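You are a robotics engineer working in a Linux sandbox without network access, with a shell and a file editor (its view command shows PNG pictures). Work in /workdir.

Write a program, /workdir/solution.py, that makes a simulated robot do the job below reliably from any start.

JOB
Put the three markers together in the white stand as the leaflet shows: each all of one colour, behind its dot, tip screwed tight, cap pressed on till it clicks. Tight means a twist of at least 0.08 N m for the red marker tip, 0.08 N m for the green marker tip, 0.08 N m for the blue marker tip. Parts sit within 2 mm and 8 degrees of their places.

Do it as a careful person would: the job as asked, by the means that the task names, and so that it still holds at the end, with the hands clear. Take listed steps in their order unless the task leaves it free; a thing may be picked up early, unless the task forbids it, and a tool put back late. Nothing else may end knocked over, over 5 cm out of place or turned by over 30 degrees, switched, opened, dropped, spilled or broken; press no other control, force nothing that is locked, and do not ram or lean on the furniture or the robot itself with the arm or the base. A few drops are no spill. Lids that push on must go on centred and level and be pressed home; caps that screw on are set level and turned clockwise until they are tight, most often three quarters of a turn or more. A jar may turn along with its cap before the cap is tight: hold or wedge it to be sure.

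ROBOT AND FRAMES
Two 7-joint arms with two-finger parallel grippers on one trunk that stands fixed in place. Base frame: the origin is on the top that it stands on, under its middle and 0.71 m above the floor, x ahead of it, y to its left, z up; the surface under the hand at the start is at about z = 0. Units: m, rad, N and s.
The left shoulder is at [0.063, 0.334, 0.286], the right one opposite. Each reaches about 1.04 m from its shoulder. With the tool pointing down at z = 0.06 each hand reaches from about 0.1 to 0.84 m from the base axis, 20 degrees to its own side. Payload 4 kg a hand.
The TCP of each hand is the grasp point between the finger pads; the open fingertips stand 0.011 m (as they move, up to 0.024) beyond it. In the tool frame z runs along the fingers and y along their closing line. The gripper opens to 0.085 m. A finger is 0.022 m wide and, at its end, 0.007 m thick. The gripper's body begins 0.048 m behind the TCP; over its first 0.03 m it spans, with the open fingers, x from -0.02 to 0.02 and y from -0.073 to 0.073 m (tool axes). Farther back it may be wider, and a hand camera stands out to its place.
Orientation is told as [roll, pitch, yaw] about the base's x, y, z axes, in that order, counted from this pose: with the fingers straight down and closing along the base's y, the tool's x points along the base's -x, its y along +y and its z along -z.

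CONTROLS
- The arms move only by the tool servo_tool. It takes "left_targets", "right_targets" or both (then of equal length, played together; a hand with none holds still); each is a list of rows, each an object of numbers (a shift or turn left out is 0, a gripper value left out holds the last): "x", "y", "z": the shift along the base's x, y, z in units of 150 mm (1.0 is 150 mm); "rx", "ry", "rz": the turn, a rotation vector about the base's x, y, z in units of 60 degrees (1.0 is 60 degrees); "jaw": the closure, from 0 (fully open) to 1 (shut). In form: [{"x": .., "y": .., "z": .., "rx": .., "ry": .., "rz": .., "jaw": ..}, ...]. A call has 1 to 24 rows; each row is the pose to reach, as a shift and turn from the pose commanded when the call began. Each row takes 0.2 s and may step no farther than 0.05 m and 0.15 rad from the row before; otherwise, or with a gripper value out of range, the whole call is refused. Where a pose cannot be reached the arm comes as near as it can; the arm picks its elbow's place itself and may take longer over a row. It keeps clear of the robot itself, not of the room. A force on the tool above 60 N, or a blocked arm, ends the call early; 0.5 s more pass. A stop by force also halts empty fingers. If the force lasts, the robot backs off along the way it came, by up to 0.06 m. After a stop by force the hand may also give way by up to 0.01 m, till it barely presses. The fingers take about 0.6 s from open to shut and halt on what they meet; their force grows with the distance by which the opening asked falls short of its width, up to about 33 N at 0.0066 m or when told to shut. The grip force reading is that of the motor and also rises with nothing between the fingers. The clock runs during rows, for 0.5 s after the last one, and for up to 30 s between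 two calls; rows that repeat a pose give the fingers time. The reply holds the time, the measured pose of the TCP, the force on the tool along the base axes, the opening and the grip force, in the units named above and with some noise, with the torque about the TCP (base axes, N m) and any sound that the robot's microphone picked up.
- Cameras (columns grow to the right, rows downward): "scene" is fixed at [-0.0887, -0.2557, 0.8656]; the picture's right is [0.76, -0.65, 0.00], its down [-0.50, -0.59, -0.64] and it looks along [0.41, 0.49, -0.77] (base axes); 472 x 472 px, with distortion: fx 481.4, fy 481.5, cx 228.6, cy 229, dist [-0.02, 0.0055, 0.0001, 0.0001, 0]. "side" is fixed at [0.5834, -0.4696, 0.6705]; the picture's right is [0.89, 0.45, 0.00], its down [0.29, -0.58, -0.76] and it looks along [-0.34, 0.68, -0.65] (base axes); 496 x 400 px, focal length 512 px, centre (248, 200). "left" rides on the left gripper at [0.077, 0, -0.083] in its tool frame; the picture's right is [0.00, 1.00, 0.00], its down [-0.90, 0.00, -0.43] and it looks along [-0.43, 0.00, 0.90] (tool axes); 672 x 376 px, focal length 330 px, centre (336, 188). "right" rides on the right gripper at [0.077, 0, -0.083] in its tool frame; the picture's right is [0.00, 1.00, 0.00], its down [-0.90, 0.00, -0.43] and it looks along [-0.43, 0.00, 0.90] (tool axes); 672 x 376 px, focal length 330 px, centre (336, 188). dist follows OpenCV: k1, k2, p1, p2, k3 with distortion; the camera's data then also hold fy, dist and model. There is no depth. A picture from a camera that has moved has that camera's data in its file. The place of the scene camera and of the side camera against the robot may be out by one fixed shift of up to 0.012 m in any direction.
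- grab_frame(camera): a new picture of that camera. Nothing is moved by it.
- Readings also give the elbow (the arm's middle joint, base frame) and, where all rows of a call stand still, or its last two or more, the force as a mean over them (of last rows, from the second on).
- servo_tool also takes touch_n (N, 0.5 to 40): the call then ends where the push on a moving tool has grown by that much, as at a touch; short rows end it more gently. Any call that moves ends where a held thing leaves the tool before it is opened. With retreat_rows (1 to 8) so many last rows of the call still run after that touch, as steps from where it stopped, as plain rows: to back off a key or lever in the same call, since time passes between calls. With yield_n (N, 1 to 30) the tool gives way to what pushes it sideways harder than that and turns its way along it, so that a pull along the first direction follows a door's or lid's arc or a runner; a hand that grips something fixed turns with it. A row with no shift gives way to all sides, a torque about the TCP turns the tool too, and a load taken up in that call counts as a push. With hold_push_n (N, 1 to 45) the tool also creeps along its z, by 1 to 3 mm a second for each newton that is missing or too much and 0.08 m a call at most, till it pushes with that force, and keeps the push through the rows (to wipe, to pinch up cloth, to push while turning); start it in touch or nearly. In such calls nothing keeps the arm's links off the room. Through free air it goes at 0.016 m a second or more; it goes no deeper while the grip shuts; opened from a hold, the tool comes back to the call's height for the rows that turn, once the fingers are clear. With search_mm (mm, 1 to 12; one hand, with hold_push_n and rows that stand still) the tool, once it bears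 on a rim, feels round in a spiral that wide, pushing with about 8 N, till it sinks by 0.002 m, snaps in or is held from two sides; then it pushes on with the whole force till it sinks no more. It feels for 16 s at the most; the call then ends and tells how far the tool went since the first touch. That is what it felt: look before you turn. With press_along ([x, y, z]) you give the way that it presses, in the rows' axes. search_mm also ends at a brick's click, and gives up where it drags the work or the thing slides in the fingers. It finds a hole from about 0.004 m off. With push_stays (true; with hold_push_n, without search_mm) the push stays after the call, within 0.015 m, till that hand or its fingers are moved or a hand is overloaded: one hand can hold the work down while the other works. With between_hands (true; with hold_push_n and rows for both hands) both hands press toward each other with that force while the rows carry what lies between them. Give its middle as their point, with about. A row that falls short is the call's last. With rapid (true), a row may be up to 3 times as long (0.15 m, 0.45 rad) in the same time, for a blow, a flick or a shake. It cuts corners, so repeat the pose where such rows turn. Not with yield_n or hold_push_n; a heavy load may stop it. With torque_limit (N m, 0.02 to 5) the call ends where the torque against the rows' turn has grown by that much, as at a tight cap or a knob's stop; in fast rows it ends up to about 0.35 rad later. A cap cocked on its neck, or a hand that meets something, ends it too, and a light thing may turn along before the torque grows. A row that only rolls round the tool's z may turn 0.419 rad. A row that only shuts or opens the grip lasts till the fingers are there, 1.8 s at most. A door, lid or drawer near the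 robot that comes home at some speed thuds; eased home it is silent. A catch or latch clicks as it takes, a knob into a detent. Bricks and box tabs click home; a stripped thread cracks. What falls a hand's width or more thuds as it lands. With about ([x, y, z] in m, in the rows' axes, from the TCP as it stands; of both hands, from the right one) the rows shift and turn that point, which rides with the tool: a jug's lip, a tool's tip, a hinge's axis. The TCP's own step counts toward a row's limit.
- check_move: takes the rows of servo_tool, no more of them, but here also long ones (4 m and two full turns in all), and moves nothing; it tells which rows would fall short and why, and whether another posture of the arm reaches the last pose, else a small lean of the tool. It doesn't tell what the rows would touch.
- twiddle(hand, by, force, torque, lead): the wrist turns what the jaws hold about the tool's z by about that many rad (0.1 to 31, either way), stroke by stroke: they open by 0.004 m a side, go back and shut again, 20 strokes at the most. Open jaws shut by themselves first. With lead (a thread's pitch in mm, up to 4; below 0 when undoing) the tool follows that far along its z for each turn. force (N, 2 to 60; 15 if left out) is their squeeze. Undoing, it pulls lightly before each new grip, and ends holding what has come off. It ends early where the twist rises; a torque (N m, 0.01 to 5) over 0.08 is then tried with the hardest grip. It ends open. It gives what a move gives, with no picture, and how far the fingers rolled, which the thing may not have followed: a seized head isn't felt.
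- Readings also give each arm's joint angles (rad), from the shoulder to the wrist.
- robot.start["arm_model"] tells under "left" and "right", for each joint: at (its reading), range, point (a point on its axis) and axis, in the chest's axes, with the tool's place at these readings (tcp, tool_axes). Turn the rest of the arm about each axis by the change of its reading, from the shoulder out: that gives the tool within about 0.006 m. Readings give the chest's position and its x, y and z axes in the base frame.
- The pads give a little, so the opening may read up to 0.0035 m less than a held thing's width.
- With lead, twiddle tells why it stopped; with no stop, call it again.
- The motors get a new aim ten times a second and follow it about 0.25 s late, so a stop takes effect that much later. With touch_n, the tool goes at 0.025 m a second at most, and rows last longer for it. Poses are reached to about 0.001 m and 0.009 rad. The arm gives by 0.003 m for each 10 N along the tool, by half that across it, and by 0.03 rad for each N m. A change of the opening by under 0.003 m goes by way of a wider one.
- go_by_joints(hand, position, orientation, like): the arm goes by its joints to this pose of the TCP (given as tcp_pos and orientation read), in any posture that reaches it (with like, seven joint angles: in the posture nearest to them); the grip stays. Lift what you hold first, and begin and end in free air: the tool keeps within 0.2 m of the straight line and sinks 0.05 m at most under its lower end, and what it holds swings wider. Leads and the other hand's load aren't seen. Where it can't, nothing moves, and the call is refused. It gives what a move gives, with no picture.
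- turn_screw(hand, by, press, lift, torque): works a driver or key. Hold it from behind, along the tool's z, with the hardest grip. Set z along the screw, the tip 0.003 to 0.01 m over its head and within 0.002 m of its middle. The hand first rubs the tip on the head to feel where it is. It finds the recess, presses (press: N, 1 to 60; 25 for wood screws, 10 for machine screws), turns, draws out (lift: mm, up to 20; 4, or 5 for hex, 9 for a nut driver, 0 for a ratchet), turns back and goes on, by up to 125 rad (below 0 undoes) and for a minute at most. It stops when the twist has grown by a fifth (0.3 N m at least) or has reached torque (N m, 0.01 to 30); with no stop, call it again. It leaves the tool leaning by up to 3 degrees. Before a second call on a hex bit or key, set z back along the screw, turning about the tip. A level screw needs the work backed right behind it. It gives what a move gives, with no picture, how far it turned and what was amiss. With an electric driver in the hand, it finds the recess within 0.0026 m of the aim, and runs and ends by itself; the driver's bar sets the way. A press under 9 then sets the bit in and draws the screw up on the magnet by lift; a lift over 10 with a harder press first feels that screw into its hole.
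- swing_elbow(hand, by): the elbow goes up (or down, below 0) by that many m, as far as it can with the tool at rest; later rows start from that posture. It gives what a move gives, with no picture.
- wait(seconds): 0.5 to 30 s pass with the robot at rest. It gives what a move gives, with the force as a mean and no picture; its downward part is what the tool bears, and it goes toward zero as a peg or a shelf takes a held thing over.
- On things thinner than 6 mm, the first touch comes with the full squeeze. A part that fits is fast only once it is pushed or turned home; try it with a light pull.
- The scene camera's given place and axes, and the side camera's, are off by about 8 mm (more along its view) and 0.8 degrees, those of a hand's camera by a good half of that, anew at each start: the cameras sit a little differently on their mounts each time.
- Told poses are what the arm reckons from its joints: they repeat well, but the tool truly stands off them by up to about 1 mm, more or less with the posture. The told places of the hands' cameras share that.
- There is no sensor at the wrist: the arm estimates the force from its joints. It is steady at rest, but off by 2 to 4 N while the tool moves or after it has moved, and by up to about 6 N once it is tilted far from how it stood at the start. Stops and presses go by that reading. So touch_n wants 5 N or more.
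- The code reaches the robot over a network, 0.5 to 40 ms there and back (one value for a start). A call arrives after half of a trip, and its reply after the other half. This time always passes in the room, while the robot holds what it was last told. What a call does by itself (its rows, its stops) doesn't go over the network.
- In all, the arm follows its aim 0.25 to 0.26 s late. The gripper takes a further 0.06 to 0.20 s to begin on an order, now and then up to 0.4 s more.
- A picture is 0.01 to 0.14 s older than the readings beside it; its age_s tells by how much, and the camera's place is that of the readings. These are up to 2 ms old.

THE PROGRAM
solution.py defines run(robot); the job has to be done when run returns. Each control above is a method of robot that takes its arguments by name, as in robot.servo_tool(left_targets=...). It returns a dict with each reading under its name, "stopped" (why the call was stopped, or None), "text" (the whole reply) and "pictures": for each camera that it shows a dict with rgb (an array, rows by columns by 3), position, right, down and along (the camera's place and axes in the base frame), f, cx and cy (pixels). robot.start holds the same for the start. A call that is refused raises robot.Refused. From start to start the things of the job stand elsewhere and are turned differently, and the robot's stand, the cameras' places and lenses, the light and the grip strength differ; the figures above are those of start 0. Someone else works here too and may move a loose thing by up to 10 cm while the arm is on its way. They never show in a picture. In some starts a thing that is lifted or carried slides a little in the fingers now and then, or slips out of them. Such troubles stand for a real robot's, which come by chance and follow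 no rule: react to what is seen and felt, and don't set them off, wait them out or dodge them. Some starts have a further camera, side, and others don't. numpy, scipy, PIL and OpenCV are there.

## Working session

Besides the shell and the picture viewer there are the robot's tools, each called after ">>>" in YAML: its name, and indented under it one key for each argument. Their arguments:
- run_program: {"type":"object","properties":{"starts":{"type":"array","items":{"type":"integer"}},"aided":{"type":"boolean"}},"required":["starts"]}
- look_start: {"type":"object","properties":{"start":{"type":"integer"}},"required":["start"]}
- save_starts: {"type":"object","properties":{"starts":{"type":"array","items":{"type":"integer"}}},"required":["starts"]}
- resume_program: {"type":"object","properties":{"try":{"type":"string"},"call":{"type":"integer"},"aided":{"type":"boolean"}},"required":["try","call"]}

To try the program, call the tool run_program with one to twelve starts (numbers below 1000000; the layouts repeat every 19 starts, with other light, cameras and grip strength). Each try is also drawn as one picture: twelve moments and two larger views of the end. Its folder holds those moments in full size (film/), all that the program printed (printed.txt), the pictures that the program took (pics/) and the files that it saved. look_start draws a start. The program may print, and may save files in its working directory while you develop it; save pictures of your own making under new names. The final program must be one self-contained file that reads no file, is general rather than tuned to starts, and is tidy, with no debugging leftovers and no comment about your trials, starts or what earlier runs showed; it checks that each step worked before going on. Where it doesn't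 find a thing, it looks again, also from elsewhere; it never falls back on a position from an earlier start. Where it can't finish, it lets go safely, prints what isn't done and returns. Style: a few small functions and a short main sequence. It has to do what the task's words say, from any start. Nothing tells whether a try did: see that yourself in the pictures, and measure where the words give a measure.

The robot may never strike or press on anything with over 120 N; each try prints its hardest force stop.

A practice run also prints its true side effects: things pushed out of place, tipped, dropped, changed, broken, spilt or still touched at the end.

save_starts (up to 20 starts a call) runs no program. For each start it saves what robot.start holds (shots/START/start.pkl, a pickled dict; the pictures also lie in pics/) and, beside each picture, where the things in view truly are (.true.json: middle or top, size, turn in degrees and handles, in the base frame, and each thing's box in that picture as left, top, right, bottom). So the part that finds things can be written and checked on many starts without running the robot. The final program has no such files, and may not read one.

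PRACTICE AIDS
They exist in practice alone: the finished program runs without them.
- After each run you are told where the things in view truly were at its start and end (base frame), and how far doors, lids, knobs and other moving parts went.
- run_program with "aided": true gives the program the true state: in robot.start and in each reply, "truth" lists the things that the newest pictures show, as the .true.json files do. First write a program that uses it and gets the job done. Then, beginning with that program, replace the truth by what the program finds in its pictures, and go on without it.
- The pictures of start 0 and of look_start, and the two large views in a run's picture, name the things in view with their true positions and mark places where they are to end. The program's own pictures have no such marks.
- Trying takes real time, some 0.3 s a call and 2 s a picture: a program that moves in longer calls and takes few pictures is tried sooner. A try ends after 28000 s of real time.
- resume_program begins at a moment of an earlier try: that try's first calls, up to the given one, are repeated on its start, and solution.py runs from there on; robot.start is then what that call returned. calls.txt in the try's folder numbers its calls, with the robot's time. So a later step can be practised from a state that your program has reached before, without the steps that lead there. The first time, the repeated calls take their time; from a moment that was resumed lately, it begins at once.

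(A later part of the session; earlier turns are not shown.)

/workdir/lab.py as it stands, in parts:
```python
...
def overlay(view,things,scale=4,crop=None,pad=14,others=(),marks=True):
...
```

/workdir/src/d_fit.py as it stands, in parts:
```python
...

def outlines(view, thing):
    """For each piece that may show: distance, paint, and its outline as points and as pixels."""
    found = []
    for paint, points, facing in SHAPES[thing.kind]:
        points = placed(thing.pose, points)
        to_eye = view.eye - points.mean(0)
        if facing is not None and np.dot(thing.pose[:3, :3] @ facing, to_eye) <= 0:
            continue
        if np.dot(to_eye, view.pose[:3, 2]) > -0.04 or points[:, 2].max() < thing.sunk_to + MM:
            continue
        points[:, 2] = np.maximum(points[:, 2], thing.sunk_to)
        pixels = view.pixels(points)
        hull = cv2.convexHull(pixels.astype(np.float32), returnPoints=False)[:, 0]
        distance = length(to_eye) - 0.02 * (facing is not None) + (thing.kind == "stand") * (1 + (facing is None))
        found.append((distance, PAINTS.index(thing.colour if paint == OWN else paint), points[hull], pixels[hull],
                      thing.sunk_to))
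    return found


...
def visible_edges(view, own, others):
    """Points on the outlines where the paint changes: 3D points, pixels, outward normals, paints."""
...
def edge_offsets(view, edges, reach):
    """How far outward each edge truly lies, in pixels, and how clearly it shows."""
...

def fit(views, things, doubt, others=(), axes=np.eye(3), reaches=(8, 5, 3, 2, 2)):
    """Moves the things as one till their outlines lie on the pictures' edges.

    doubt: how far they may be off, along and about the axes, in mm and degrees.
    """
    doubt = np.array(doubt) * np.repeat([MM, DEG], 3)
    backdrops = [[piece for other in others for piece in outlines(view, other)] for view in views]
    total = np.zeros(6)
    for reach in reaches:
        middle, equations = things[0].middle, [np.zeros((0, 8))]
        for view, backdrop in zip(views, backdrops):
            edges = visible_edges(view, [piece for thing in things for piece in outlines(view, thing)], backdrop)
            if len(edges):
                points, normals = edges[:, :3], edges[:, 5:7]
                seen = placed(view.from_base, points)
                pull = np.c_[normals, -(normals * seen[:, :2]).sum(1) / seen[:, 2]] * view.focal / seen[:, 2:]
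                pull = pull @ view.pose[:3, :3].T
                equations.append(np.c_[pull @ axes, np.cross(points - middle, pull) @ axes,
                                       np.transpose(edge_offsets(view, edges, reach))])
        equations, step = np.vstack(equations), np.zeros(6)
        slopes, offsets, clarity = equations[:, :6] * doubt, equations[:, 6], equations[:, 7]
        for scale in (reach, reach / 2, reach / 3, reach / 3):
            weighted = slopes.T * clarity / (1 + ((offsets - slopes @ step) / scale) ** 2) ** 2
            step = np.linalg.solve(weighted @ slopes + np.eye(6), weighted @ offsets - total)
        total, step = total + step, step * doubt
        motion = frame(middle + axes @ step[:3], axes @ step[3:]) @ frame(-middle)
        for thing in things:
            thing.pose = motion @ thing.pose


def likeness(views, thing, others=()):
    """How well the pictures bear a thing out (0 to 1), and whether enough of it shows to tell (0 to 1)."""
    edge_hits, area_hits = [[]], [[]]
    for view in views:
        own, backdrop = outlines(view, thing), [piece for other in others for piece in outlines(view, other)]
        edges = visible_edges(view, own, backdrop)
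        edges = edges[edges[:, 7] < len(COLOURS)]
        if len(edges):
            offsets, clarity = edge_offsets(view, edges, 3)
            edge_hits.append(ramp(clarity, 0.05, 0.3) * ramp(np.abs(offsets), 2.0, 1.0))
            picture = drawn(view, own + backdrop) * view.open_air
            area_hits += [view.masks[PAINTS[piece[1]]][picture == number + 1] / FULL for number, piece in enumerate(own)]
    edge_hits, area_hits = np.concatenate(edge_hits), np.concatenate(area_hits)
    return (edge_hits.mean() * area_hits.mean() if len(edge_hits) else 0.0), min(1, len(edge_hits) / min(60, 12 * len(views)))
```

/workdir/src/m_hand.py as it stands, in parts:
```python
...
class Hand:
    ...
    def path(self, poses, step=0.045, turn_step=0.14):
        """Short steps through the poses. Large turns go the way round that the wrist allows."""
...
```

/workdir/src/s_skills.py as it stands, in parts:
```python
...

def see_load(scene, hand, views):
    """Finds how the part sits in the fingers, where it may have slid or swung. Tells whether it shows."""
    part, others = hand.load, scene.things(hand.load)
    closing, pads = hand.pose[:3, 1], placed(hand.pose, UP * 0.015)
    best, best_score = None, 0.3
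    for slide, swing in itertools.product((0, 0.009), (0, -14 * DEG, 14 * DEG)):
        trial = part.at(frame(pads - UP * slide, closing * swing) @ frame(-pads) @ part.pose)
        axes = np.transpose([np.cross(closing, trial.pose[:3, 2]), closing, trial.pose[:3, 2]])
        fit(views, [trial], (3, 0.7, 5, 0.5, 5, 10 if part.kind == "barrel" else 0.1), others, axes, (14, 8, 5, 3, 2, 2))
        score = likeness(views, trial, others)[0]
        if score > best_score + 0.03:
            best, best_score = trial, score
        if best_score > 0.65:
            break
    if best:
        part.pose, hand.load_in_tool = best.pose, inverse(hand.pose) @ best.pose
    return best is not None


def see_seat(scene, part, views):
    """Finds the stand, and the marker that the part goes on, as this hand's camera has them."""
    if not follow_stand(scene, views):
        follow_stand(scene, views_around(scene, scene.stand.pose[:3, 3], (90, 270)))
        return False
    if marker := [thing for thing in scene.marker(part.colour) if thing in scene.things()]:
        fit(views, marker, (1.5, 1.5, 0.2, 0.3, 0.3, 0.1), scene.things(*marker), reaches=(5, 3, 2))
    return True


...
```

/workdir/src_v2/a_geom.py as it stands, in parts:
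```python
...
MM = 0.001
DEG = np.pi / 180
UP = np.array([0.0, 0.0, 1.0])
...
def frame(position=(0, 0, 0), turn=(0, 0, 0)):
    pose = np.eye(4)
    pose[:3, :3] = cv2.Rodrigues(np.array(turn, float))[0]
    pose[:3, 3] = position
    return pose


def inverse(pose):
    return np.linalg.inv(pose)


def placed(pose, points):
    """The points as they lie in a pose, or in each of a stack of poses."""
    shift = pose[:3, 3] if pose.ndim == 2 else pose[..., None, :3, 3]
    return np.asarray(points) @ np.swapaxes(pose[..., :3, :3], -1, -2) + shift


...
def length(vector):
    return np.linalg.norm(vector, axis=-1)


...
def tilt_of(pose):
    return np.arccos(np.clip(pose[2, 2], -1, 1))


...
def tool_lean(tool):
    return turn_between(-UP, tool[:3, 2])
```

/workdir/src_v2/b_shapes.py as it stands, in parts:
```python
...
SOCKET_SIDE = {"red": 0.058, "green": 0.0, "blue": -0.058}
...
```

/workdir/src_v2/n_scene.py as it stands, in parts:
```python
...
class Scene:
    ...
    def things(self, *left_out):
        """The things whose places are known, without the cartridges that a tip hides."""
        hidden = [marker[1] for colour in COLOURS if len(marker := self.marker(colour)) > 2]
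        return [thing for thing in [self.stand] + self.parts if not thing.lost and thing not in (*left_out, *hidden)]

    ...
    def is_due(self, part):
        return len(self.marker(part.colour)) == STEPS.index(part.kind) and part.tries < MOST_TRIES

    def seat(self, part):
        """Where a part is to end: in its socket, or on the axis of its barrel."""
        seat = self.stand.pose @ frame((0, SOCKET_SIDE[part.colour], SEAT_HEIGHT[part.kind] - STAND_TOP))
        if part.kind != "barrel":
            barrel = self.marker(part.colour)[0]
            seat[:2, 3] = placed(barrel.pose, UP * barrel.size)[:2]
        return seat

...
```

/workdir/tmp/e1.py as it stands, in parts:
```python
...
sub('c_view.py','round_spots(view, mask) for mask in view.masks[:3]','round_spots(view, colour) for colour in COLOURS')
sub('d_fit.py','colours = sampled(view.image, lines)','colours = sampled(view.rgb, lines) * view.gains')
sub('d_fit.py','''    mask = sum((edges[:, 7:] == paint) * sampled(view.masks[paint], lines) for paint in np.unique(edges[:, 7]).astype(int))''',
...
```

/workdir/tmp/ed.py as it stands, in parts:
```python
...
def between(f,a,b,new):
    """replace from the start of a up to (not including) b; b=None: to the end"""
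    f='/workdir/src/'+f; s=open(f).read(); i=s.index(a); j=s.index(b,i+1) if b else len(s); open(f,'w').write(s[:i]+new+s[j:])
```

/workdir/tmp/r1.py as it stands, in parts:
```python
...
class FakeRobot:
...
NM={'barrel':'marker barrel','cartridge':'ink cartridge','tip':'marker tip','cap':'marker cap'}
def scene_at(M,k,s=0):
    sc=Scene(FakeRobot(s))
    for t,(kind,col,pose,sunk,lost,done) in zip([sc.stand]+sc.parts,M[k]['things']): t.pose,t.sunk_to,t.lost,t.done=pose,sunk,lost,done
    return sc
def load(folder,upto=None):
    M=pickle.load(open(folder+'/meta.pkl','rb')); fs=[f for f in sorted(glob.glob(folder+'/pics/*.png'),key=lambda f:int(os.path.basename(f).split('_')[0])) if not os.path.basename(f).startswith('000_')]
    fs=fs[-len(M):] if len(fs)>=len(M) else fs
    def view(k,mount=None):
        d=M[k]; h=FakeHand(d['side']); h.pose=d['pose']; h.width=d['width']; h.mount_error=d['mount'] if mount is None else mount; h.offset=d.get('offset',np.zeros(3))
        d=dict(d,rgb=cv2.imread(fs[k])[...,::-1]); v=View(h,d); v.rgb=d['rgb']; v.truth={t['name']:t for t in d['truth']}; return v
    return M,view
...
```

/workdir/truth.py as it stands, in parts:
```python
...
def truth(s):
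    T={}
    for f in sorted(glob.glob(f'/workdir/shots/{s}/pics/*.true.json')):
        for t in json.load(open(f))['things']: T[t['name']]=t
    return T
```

View /workdir/tmp/a.png

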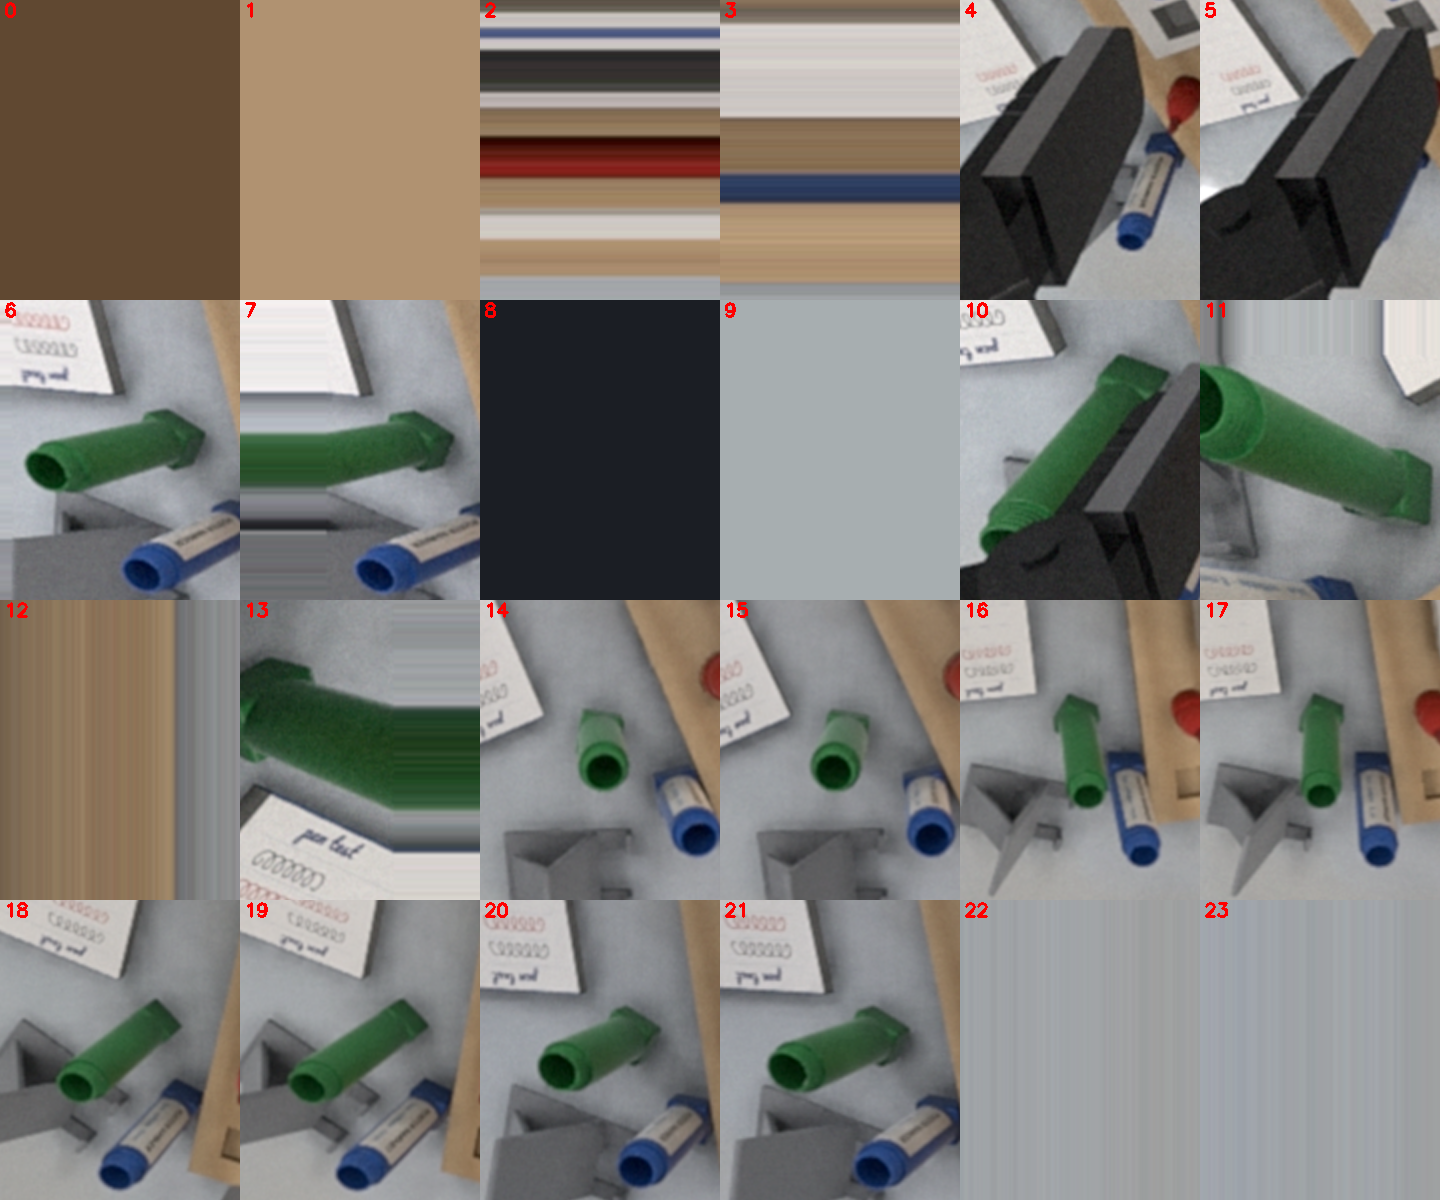

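```bash
cd /workdir && cat > tmp/b1.py <<'EOF'
# benchmark of see_load / see_seat / approach on logged pictures
exec(open('tmp/r1.py').read().split("if __name__")[0])
import re,collections
def cases(folders,what):
    for folder in folders:
        if not os.path.exists(folder+'/log.txt'): continue
        M=None;k=None
        for line in open(folder+'/log.txt'):
            if m:=re.match(r'      \. view (\d+)',line): k=int(m[1])
            if m:=re.match(r'  '+what+r' \(.*?\) (True|False) (\w+) (\w+):',line):
                if M is None: M,view=load(folder)
                yield folder,M,k,view(k),m[2],m[3]
def bench_load(folders):
    R=collections.defaultdict(list)
    for folder,M,k,v,col,kind in cases(folders,'see_load'):
        sc=scene_at(M,k); p=next(p for p in sc.parts if (p.colour,p.kind)==(col,kind))
        t=v.truth.get(f'{col} {NM[kind]}')
        if not t or tilt_of(p.pose)>0.2 or length(tool_lean(M[k]['pose']))>0.1: continue
        h=v.hand; h.load=p; h.load_in_tool=inverse(h.pose)@p.pose
        ok=see_load(sc,h,[v]); st=v.truth.get('marker stand')
        e=h.pose[:3,:3].T@(p.middle-t['centre']-(sc.stand.middle*0+placed(sc.stand.pose,(-0.0065,0,-0.013))-st['centre'] if st else 0)*(1,1,0))*1000
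        if length(e)>15: continue
        tt=min(t['tilt'],180-t['tilt'])
        R[kind].append((*e,tilt_of(p.pose)/DEG-tt,ok,tt,h.load_in_tool[0,3]*1000,int(folder.split('start')[1]),k))
    for kind,r in R.items():
        r=np.array(r); print(kind,len(r),'mean',r[:,:4].mean(0),'std',r[:,:4].std(0),'max',abs(r[:,:4]).max(0),'ok',r[:,4].mean())
    return R
if __name__=='__main__':
    R=bench_load(sorted(glob.glob('runs/01[234]_*')))
    r=np.array(R['cartridge']); print(r[np.argsort(-abs(r[:,2]))[:12]]); print(r[r[:,5]>=3])
EOF
OMP_NUM_THREADS=1 ./py tmp/b1.py
```

```text
barrel 103 mean [-0.17   0.09   0.061  0.153] std [0.816 0.594 0.685 0.446] max [2.501 2.347 2.157 1.381] ok 1.0
cartridge 96 mean [-0.468  0.111  0.259  0.093] std [1.435 0.52  2.584 0.526] max [4.817 1.918 8.419 1.911] ok 1.0
tip 88 mean [-1.036  0.129  1.297  0.797] std [0.733 0.687 0.619 0.777] max [2.631 1.61  2.552 2.831] ok 1.0
cap 91 mean [-0.215 -0.006 -0.295  0.135] std [0.61  0.687 0.467 0.486] max [2.439 1.676 2.125 2.207] ok 1.0
[[ -4.657   0.103   8.419  -1.911   1.      2.     -0.844 105.     48.   ]
 [ -4.817   0.311   7.882  -0.45    1.      1.     -0.712 105.     47.   ]
 [ -2.793   0.712   6.857  -0.055   1.      1.     -0.29  105.     46.   ]
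 [ -3.024   0.562   4.805   0.167   1.      1.     -0.859   4.     39.   ]
 [  2.508   0.13   -4.335  -0.598   1.      1.      0.909  22.     47.   ]
 [ -2.839  -0.636   4.117   0.887   1.      1.     -0.216  41.     51.   ]
 [  0.669   0.558  -4.06    0.299   1.      1.      1.039   7.     41.   ]
 [  0.873   0.402  -4.024   0.445   1.      0.      0.671  22.     46.   ]
 [ -2.01   -0.553   3.959   0.808   1.      0.     -0.361 105.     45.   ]
 [  2.062   0.495  -3.938   0.984   1.      0.      2.492   5.     47.   ]
 [ -2.384   0.204   3.9    -0.053   1.      1.     -0.468 105.     51.   ]
 [ -2.23    0.013   3.721   0.764   1.      0.     -1.004  19.     39.   ]]
[[-0.384  0.143 -0.451 -0.219  1.     4.     5.722 30.    41.   ]
 [-1.367 -0.606  0.818  0.059  1.     4.     6.105 35.    39.   ]]
```

```bash
cd /workdir && cat > tmp/e5.py <<'EOF'
from tmp.ed import *
between('d_fit.py','def fit(views','def likeness','''def fit(views, things, doubt, others=(), axes=np.eye(3), reaches=(8, 5, 3, 2, 2)):
    """Moves the things as one till their outlines lie on the pictures' edges.

    doubt: how far they may be off, along and about the axes, in mm and degrees.
    A seventh unknown is the blur that makes all outlines look too wide or too narrow.
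    """
    doubt = np.r_[np.array(doubt) * np.repeat([MM, DEG], 3), BLUR]
    backdrops = [[piece for other in others for piece in outlines(view, other)] for view in views]
    total = np.zeros(7)
    for reach in reaches:
        middle, equations = things[0].middle, [np.zeros((0, 9))]
        for view, backdrop in zip(views, backdrops):
            edges = visible_edges(view, [piece for thing in things for piece in outlines(view, thing)], backdrop)
            if len(edges):
                points, normals = edges[:, :3], edges[:, 5:7]
                seen = placed(view.from_base, points)
                pull = np.c_[normals, -(normals * seen[:, :2]).sum(1) / seen[:, 2]] * view.focal / seen[:, 2:]
                pull = pull @ view.pose[:3, :3].T
                equations.append(np.c_[pull @ axes, np.cross(points - middle, pull) @ axes, np.ones(len(edges)),
                                       np.transpose(edge_offsets(view, edges, reach))])
        equations, step = np.vstack(equations), np.zeros(7)
        slopes, offsets, clarity = equations[:, :7] * doubt, equations[:, 7], equations[:, 8]
        for scale in (reach, reach / 2, reach / 3, reach / 3):
            weighted = slopes.T * clarity / (1 + ((offsets - slopes @ step) / scale) ** 2) ** 2
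            step = np.linalg.solve(weighted @ slopes + np.eye(7), weighted @ offsets - total)
        total[:6], step = total[:6] + step[:6], step * doubt
        motion = frame(middle + axes @ step[:3], axes @ step[3:6]) @ frame(-middle)
        for thing in things:
            thing.pose = motion @ thing.pose


''')
sub('d_fit.py','def outlines(view, thing):','''BLUR = 0.5


def outlines(view, thing):''')
EOF
./py tmp/e5.py; cat > tmp/b2.py <<'EOF'
exec(open('tmp/b1.py').read().split("if __name__=='__main__':\n    R=")[0])
import inspect as _i
F=sorted(glob.glob('runs/01[234]_*'))
src=open('src/s_skills.py').read(); src=src[src.index('def see_load'):src.index('def see_seat')]
for blur,d in ((0.5,'(3, 0.7, 5, 0.5, 5,'),(0.5,'(1, 0.7, 1, 0.5, 3,'),(0.001,'(0.3, 0.7, 0.5, 0.5, 3,'),(0.5,'(0.3, 0.7, 0.5, 0.5, 3,')):
    fit.__globals__['BLUR']=blur
    exec(src.replace('(3, 0.7, 5, 0.5, 5,',d),globals())
    print(blur,d); R=bench_load(F); r=np.array(R['cartridge']); print(r[r[:,5]>=3])
EOF
OMP_NUM_THREADS=1 ./py tmp/b2.py
```

```text
0.5 (3, 0.7, 5, 0.5, 5,
barrel 103 mean [-0.272  0.094  0.165  0.165] std [0.839 0.593 0.727 0.463] max [2.798 2.34  2.495 1.508] ok 1.0
cartridge 96 mean [-0.63   0.111  0.532 -0.023] std [1.016 0.518 1.89  0.499] max [4.485 1.905 8.141 1.94 ] ok 1.0
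tip 88 mean [-0.321  0.134  0.491  0.385] std [0.641 0.681 0.52  0.631] max [1.775 1.558 1.785 1.921] ok 1.0
cap 91 mean [-0.398 -0.007 -0.085  0.089] std [0.607 0.681 0.461 0.447] max [2.356 1.667 2.033 2.187] ok 1.0
[[-1.164  0.19   0.68   0.047  1.     4.     5.147 30.    41.   ]
 [-1.454 -0.6    0.947  0.088  1.     4.     6.039 35.    39.   ]]
0.5 (1, 0.7, 1, 0.5, 3,
barrel 103 mean [-0.395  0.092  0.313  0.13 ] std [0.72  0.588 0.575 0.42 ] max [2.044 2.352 1.479 1.708] ok 1.0
cartridge 96 mean [-0.768  0.107  0.737 -0.083] std [0.96  0.516 1.725 0.496] max [4.698 1.892 8.599 1.937] ok 1.0
tip 88 mean [-0.677  0.125  0.902  0.598] std [0.711 0.68  0.549 0.724] max [3.288 1.564 2.891 3.057] ok 1.0
cap 91 mean [-0.529 -0.009  0.07   0.086] std [0.645 0.678 0.488 0.441] max [2.001 1.662 1.43  2.036] ok 1.0
[[-1.727  0.22   1.478  0.208  1.     4.     4.716 30.    41.   ]
 [-2.162 -0.596  2.014  0.374  1.     4.     5.55  35.    39.   ]]
0.001 (0.3, 0.7, 0.5, 0.5, 3,
barrel 103 mean [-0.45   0.083  0.407  0.197] std [0.773 0.59  0.67  0.468] max [2.591 2.361 2.833 1.691] ok 1.0
cartridge 96 mean [-0.857  0.1    0.871 -0.106] std [0.895 0.503 1.566 0.487] max [4.45  1.918 8.849 1.937] ok 1.0
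tip 88 mean [-0.496  0.128  0.888  0.422] std [0.729 0.681 0.592 0.698] max [2.546 1.577 2.645 2.243] ok 1.0
cap 91 mean [-0.4   -0.009 -0.044  0.092] std [0.662 0.677 0.512 0.45 ] max [1.974 1.709 1.513 1.519] ok 1.0
[[-2.247  0.113  2.449  0.443  1.     4.     4.415 30.    41.   ]
 [-2.938 -0.525  3.031  0.523  1.     4.     4.89  35.    39.   ]]
0.5 (0.3, 0.7, 0.5, 0.5, 3,
barrel 103 mean [-0.461  0.082  0.396  0.136] std [0.807 0.591 0.645 0.419] max [2.668 2.358 1.808 1.559] ok 1.0
cartridge 96 mean [-0.937  0.109  0.8   -0.135] std [0.935 0.52  1.547 0.551] max [4.43  1.918 8.637 2.642] ok 1.0
tip 88 mean [-0.514  0.127  0.818  0.443] std [0.72  0.681 0.631 0.674] max [2.545 1.57  2.788 2.18 ] ok 1.0
cap 91 mean [-0.495 -0.01   0.044  0.096] std [0.745 0.674 0.61  0.448] max [2.261 1.66  1.405 1.552] ok 1.0
[[-2.659  0.322  1.911 -0.148  1.     4.     3.53  30.    41.   ]
 [-4.102 -0.597  1.379 -2.642  1.     4.     1.285 35.    39.   ]]
```

```bash
cd /workdir && cat > tmp/v2.py <<'EOF'
exec(open('tmp/b1.py').read().split("if __name__=='__main__':\n    R=")[0])
ims=[]
for f,kk in (('014_start105',45),('014_start105',48),('012_start4',39),('013_start41',51),('013_start22',47),('014_start101',40)):
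  for folder,M,k,v,col,kind in cases(['runs/'+f],'see_load'):
    if k!=kk: continue
    sc=scene_at(M,k); p=next(p for p in sc.parts if (p.colour,p.kind)==(col,kind)); h=v.hand; h.load=p
    see_load(sc,h,[v]); print(f,k,err(p,v.truth))
    ims.append(np.vstack([overlay(v,[p],scale=3,crop=(250,480),others=sc.things(p),marks=m) for m in (0,1)]))
cv2.imwrite('tmp/a.png',np.hstack(ims))
EOF
./py tmp/v2.py
```

```text
014_start105 45 [ 1.1  0.6 -2.8] tilt 1
014_start105 48 [ 4.8  0.6 -7.9] tilt 0
012_start4 39 [ 0.7 -0.8 -3.8] tilt 1
013_start41 51 [ 1.7 -0.6 -2.1] tilt 1
013_start22 47 [-1.4 -0.8  3.8] tilt 0
014_start101 40 [ 1.6  0.5 -3. ] tilt 1
```

View /workdir/tmp/a.png

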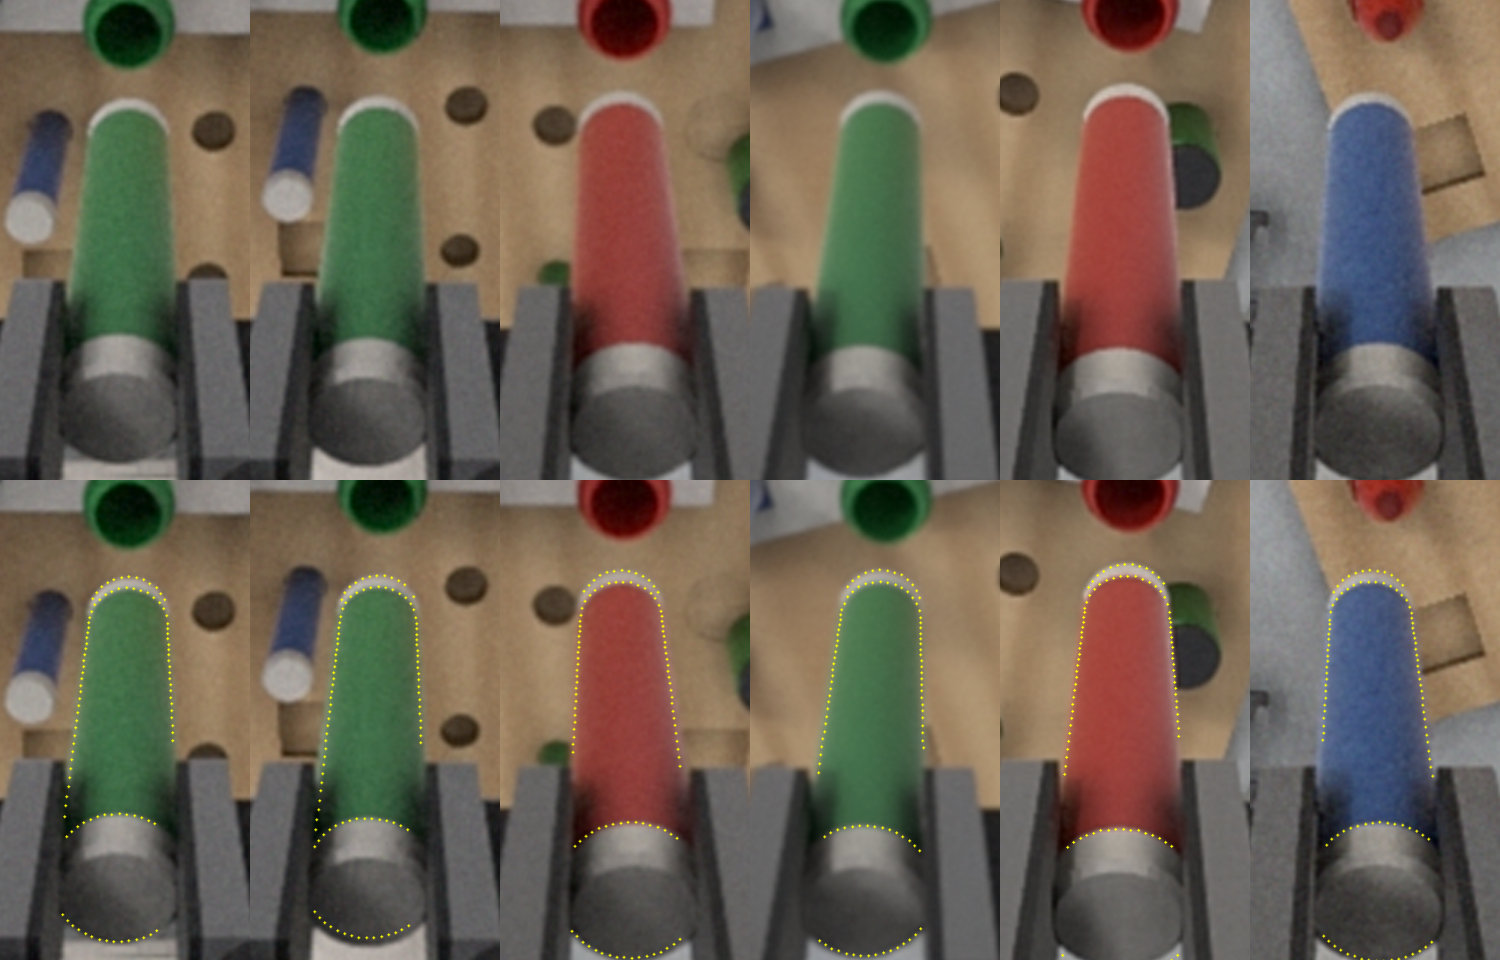

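```bash
cd /workdir && cat > tmp/e6.py <<'EOF'
from tmp.ed import *
sub('d_fit.py','def fit(views, things, doubt, others=(), axes=np.eye(3), reaches=(8, 5, 3, 2, 2)):','def fit(views, things, doubt, others=(), reaches=(8, 5, 3, 2, 2), axes=np.eye(3), pivot=None):')
sub('d_fit.py','along and about the axes, in mm and degrees.','along and about the axes through the pivot, in mm and degrees.')
sub('d_fit.py','middle, equations = things[0].middle, [np.zeros((0, 9))]','middle, equations = things[0].middle if pivot is None else pivot, [np.zeros((0, 9))]')
sub('s_skills.py','others, axes, (14, 8, 5, 3, 2, 2))','others, (14, 8, 5, 3, 2, 2), axes, pads)')
EOF
./py tmp/e6.py; cat > tmp/b2.py <<'EOF'
exec(open('tmp/b1.py').read().split("if __name__=='__main__':\n    R=")[0])
F=sorted(glob.glob('runs/01[234]_*'))
src=open('src/s_skills.py').read(); src=src[src.index('def see_load'):src.index('def see_seat')]
for blur,d in ((0.5,'(0.3, 0.7, 2, 0.5, 5,'),(0.5,'(0.1, 0.7, 2, 0.5, 5,'),(0.5,'(0.05, 0.7, 1, 0.5, 5,'),(2,'(0.1, 0.7, 0.5, 0.5, 5,')):
    fit.__globals__['BLUR']=blur
    exec(src.replace('(3, 0.7, 5, 0.5, 5,',d),globals())
    print(blur,d); R=bench_load(F); r=np.array(R['cartridge']); print(r[r[:,5]>=3]); print(r[np.argsort(-abs(r[:,2]))[:4]])
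EOF
OMP_NUM_THREADS=1 ./py tmp/b2.py
```

```text
0.5 (0.3, 0.7, 2, 0.5, 5,
barrel 103 mean [-0.47   0.091  0.404  0.166] std [0.756 0.59  0.732 0.438] max [2.578 2.354 3.393 1.605] ok 1.0
cartridge 96 mean [-0.978  0.106  1.114 -0.088] std [0.863 0.517 1.596 0.508] max [4.358 1.893 8.358 1.915] ok 1.0
tip 88 mean [-0.486  0.127  0.685  0.581] std [0.841 0.682 0.865 0.752] max [2.52  1.559 2.553 2.622] ok 1.0
cap 91 mean [-0.383 -0.006 -0.099  0.118] std [0.82  0.678 0.724 0.475] max [2.626 1.656 2.16  1.915] ok 1.0
[[-1.047  0.221  0.467 -0.009  1.     4.     5.229 30.    41.   ]
 [-1.691 -0.593  1.316  0.199  1.     4.     5.888 35.    39.   ]]
[[ -4.358   1.105   8.358  -1.875   1.      2.     -1.058 105.     49.   ]
 [ -4.289   0.115   7.797  -1.915   1.      2.     -0.569 105.     48.   ]
 [ -3.798   0.344   6.11   -0.773   1.      1.      0.04  105.     47.   ]
 [ -1.501   0.75    4.635  -0.46    1.      1.      0.673 105.     46.   ]]
0.5 (0.1, 0.7, 2, 0.5, 5,
barrel 103 mean [-0.497  0.09   0.436  0.205] std [0.844 0.588 0.844 0.455] max [3.068 2.352 3.55  1.727] ok 1.0
cartridge 96 mean [-0.997  0.107  1.148 -0.084] std [0.868 0.517 1.606 0.509] max [4.368 1.891 8.374 1.912] ok 1.0
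tip 88 mean [-0.466  0.126  0.663  0.584] std [0.87  0.682 0.911 0.755] max [2.446 1.55  2.635 2.681] ok 1.0
cap 91 mean [-0.371 -0.006 -0.111  0.127] std [0.876 0.676 0.796 0.482] max [2.859 1.657 2.367 1.938] ok 1.0
[[-1.054  0.218  0.469 -0.006  1.     4.     5.222 30.    41.   ]
 [-1.711 -0.592  1.357  0.214  1.     4.     5.88  35.    39.   ]]
[[ -4.368   1.105   8.374  -1.874   1.      2.     -1.068 105.     49.   ]
 [ -4.282   0.116   7.776  -1.912   1.      2.     -0.564 105.     48.   ]
 [ -3.795   0.346   6.106  -0.772   1.      1.      0.043 105.     47.   ]
 [ -1.496   0.749   4.619  -0.462   1.      1.      0.676 105.     46.   ]]
0.5 (0.05, 0.7, 1, 0.5, 5,
barrel 103 mean [-0.499  0.091  0.44   0.211] std [0.85  0.587 0.845 0.458] max [3.07  2.352 3.508 1.756] ok 1.0
cartridge 96 mean [-1.     0.106  1.106 -0.086] std [0.868 0.517 1.59  0.508] max [4.375 1.896 8.402 1.91 ] ok 1.0
tip 88 mean [-0.478  0.126  0.684  0.604] std [0.866 0.681 0.893 0.764] max [2.508 1.548 2.606 2.657] ok 1.0
cap 91 mean [-0.371 -0.006 -0.106  0.12 ] std [0.881 0.676 0.797 0.477] max [2.88  1.645 2.336 1.937] ok 1.0
[[-1.054  0.216  0.478 -0.004  1.     4.     5.223 30.    41.   ]
 [-1.71  -0.594  1.351  0.218  1.     4.     5.883 35.    39.   ]]
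[[ -4.375   1.101   8.402  -1.866   1.      2.     -1.082 105.     49.   ]
 [ -4.28    0.112   7.803  -1.91    1.      2.     -0.563 105.     48.   ]
 [ -3.791   0.344   6.102  -0.773   1.      1.      0.052 105.     47.   ]
 [ -1.496   0.744   4.633  -0.461   1.      1.      0.675 105.     46.   ]]
2 (0.1, 0.7, 0.5, 0.5, 5,
barrel 103 mean [-0.529  0.089  0.468  0.215] std [0.84  0.586 0.801 0.463] max [3.083 2.354 3.308 1.696] ok 1.0
cartridge 96 mean [-0.958  0.102  0.807 -0.021] std [0.864 0.52  1.818 0.571] max [ 4.429  1.896 10.132  1.92 ] ok 1.0
tip 88 mean [-0.602  0.123  0.84   0.913] std [0.812 0.68  0.763 0.914] max [3.099 1.548 2.777 4.929] ok 1.0
cap 91 mean [-0.398 -0.006 -0.057  0.108] std [0.855 0.675 0.74  0.465] max [2.815 1.654 1.81  1.823] ok 1.0
[[-1.074  0.223  0.475 -0.021  1.     4.     5.191 30.    41.   ]
 [-1.712 -0.594  1.281  0.188  1.     4.     5.858 35.    39.   ]]
[[ -2.958   0.366  10.132   0.957   1.      1.     -2.918   4.     39.   ]
 [ -4.429   1.102   8.493  -1.819   1.      2.     -1.172 105.     49.   ]
 [ -4.283   0.123   7.891  -1.92    1.      2.     -0.56  105.     48.   ]
 [ -3.779   0.346   6.094  -0.762   1.      1.      0.072 105.     47.   ]]
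```

```bash
cd /workdir && cat > tmp/b2.py <<'EOF'
exec(open('tmp/b1.py').read().split("if __name__=='__main__':\n    R=")[0])
F=sorted(glob.glob('runs/01[234]_*'))
C=[];last=None
for c in cases(F,'see_load'):
    if last!=(c[0],c[2]-1): C.append(c)
    last=(c[0],c[2]); c[3].masks={k:v for k,v in c[3].masks.items()}
def bench():
    R=collections.defaultdict(list)
    for folder,M,k,v,col,kind in C:
        sc=scene_at(M,k); p=next(p for p in sc.parts if (p.colour,p.kind)==(col,kind))
        t=v.truth.get(f'{col} {NM[kind]}'); st=v.truth.get('marker stand'); b=v.truth.get(f'{col} marker barrel')
        if not t or not st or tilt_of(p.pose)>0.2 or length(tool_lean(M[k]['pose']))>0.1 or t['tilt']>1 or not sc.is_due(p): continue
        if length(p.pose[:2,3]-sc.seat(p)[:2,3])>0.01 or length(sc.stand.pose[:2,3]-st['centre'][:2])>0.012: continue
        h=v.hand; h.load=p; h.load_in_tool=inverse(h.pose)@p.pose
        see_load(sc,h,[v]); see_seat(sc,p,[v])
        true_seat=np.array(b['centre']) if kind!='barrel' else placed(frame(st['centre'],UP*(st['yaw']+90)*DEG),(0.0065,SOCKET_SIDE[col],0))
        point=p.pose[:3,3] if t['tilt']==0 else p.middle
        e=(point-t['centre'])-(sc.seat(p)[:3,3]-true_seat); e[2]=p.middle[2]-t['centre'][2]
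        R[kind].append((*(h.pose[:3,:3].T@e*1000),t['tilt'],int(folder.split('start')[1]),k))
    for kind,r in R.items():
        r=np.array(r); print('  ',kind,len(r),'mean',r[:,:3].mean(0),'std',r[:,:3].std(0),'max',abs(r[:,:3]).max(0),'rms xy',np.sqrt((r[:,:2]**2).sum(1).mean()).round(2))
src=open('src/s_skills.py').read(); src=src[src.index('def see_load'):src.index('def see_seat')]
for blur,d in ((0.001,'(3, 0.7, 5, 0.5, 5,'),(0.5,'(3, 0.7, 5, 0.5, 5,'),(0.5,'(1, 0.7, 3, 0.5, 5,'),(0.5,'(0.6, 0.7, 3, 0.5, 5,'),(0.5,'(0.3, 0.7, 3, 0.5, 5,')):
    fit.__globals__['BLUR']=blur
    exec(src.replace('(3, 0.7, 5, 0.5, 5,',d),globals())
    print(blur,d); bench()
EOF
OMP_NUM_THREADS=1 ./py tmp/b2.py
```

```text
0.001 (3, 0.7, 5, 0.5, 5,
   barrel 96 mean [-0.057  0.086  0.085] std [0.634 0.604 0.681] max [1.833 1.78  2.16 ] rms xy 0.88
   cartridge 86 mean [-0.071  0.125  0.115] std [1.006 0.512 2.066] max [3.102 1.205 4.286] rms xy 1.14
   tip 85 mean [-0.475 -0.075  1.379] std [0.669 0.514 0.63 ] max [2.521 1.182 2.69 ] rms xy 0.97
   cap 89 mean [-0.238  0.001 -0.288] std [0.518 0.521 0.471] max [1.564 1.363 2.123] rms xy 0.77
0.5 (3, 0.7, 5, 0.5, 5,
   barrel 96 mean [-0.177  0.082  0.18 ] std [0.662 0.606 0.734] max [1.896 1.69  2.409] rms xy 0.92
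   cartridge 86 mean [-0.12   0.117  0.45 ] std [0.684 0.516 1.318] max [2.455 1.196 5.709] rms xy 0.87
   tip 85 mean [ 0.175 -0.089  0.561] std [0.605 0.484 0.524] max [1.682 1.079 2.158] rms xy 0.8
   cap 89 mean [-0.344  0.016 -0.076] std [0.485 0.514 0.46 ] max [1.531 1.418 2.034] rms xy 0.79
0.5 (1, 0.7, 3, 0.5, 5,
   barrel 96 mean [-0.234  0.082  0.302] std [0.602 0.604 0.594] max [1.615 1.678 1.697] rms xy 0.89
   cartridge 86 mean [-0.302  0.117  0.812] std [0.6   0.514 0.958] max [1.967 1.221 3.846] rms xy 0.85
   tip 85 mean [ 0.078 -0.09   0.697] std [0.681 0.487 0.661] max [1.778 1.072 2.181] rms xy 0.85
   cap 89 mean [-0.348  0.012 -0.074] std [0.526 0.516 0.489] max [2.136 1.415 1.504] rms xy 0.81
0.5 (0.6, 0.7, 3, 0.5, 5,
   barrel 96 mean [-0.257  0.081  0.358] std [0.593 0.602 0.641] max [1.757 1.687 2.988] rms xy 0.89
   cartridge 86 mean [-0.352  0.117  0.913] std [0.615 0.515 0.963] max [2.285 1.227 2.693] rms xy 0.88
   tip 85 mean [ 0.096 -0.09   0.672] std [0.752 0.489 0.785] max [1.973 1.093 2.381] rms xy 0.91
   cap 89 mean [-0.34   0.013 -0.087] std [0.61  0.516 0.598] max [2.562 1.412 1.772] rms xy 0.87
0.5 (0.3, 0.7, 3, 0.5, 5,
   barrel 96 mean [-0.296  0.077  0.422] std [0.657 0.602 0.76 ] max [2.28  1.687 3.433] rms xy 0.94
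   cartridge 86 mean [-0.385  0.114  0.975] std [0.632 0.514 0.994] max [2.45  1.233 2.913] rms xy 0.91
   tip 85 mean [ 0.114 -0.093  0.648] std [0.806 0.487 0.876] max [2.055 1.091 2.57 ] rms xy 0.95
   cap 89 mean [-0.331  0.012 -0.096] std [0.713 0.514 0.732] max [2.981 1.385 2.201] rms xy 0.94
```

```bash
cd /workdir && ls && wc -l src/*.py && cat build.sh
```

```text
ba0.py
build.sh
data
devlib.py
dv.py
exp.py
final_v1.py
lab.py
mont.py
pics
py
runs
shots
solution.py
src
src_v1
src_v2
start0
tmp
truth.py
  102 src/a_geom.py
  112 src/b_shapes.py
  120 src/c_view.py
  114 src/d_fit.py
   87 src/dev.py
  105 src/e_search.py
  105 src/f_map.py
   30 src/fault.py
  152 src/m_hand.py
  100 src/n_scene.py
  140 src/o_look.py
  149 src/p_plan.py
  187 src/s_skills.py
   60 src/w_main.py
 1563 total
# usage: sh build.sh [final|fault]
if [ "$1" = final ]; then cat src/[a-w]_*.py > solution.py; elif [ "$1" = fault ]; then cat src/[a-w]_*.py src/dev.py src/fault.py > solution.py; else cat src/[a-w]_*.py src/dev.py > solution.py; fi
python3 -c "import ast;ast.parse(open('solution.py').read())"; python3 -m pyflakes solution.py 2>/dev/null | head; wc -l solution.py
```

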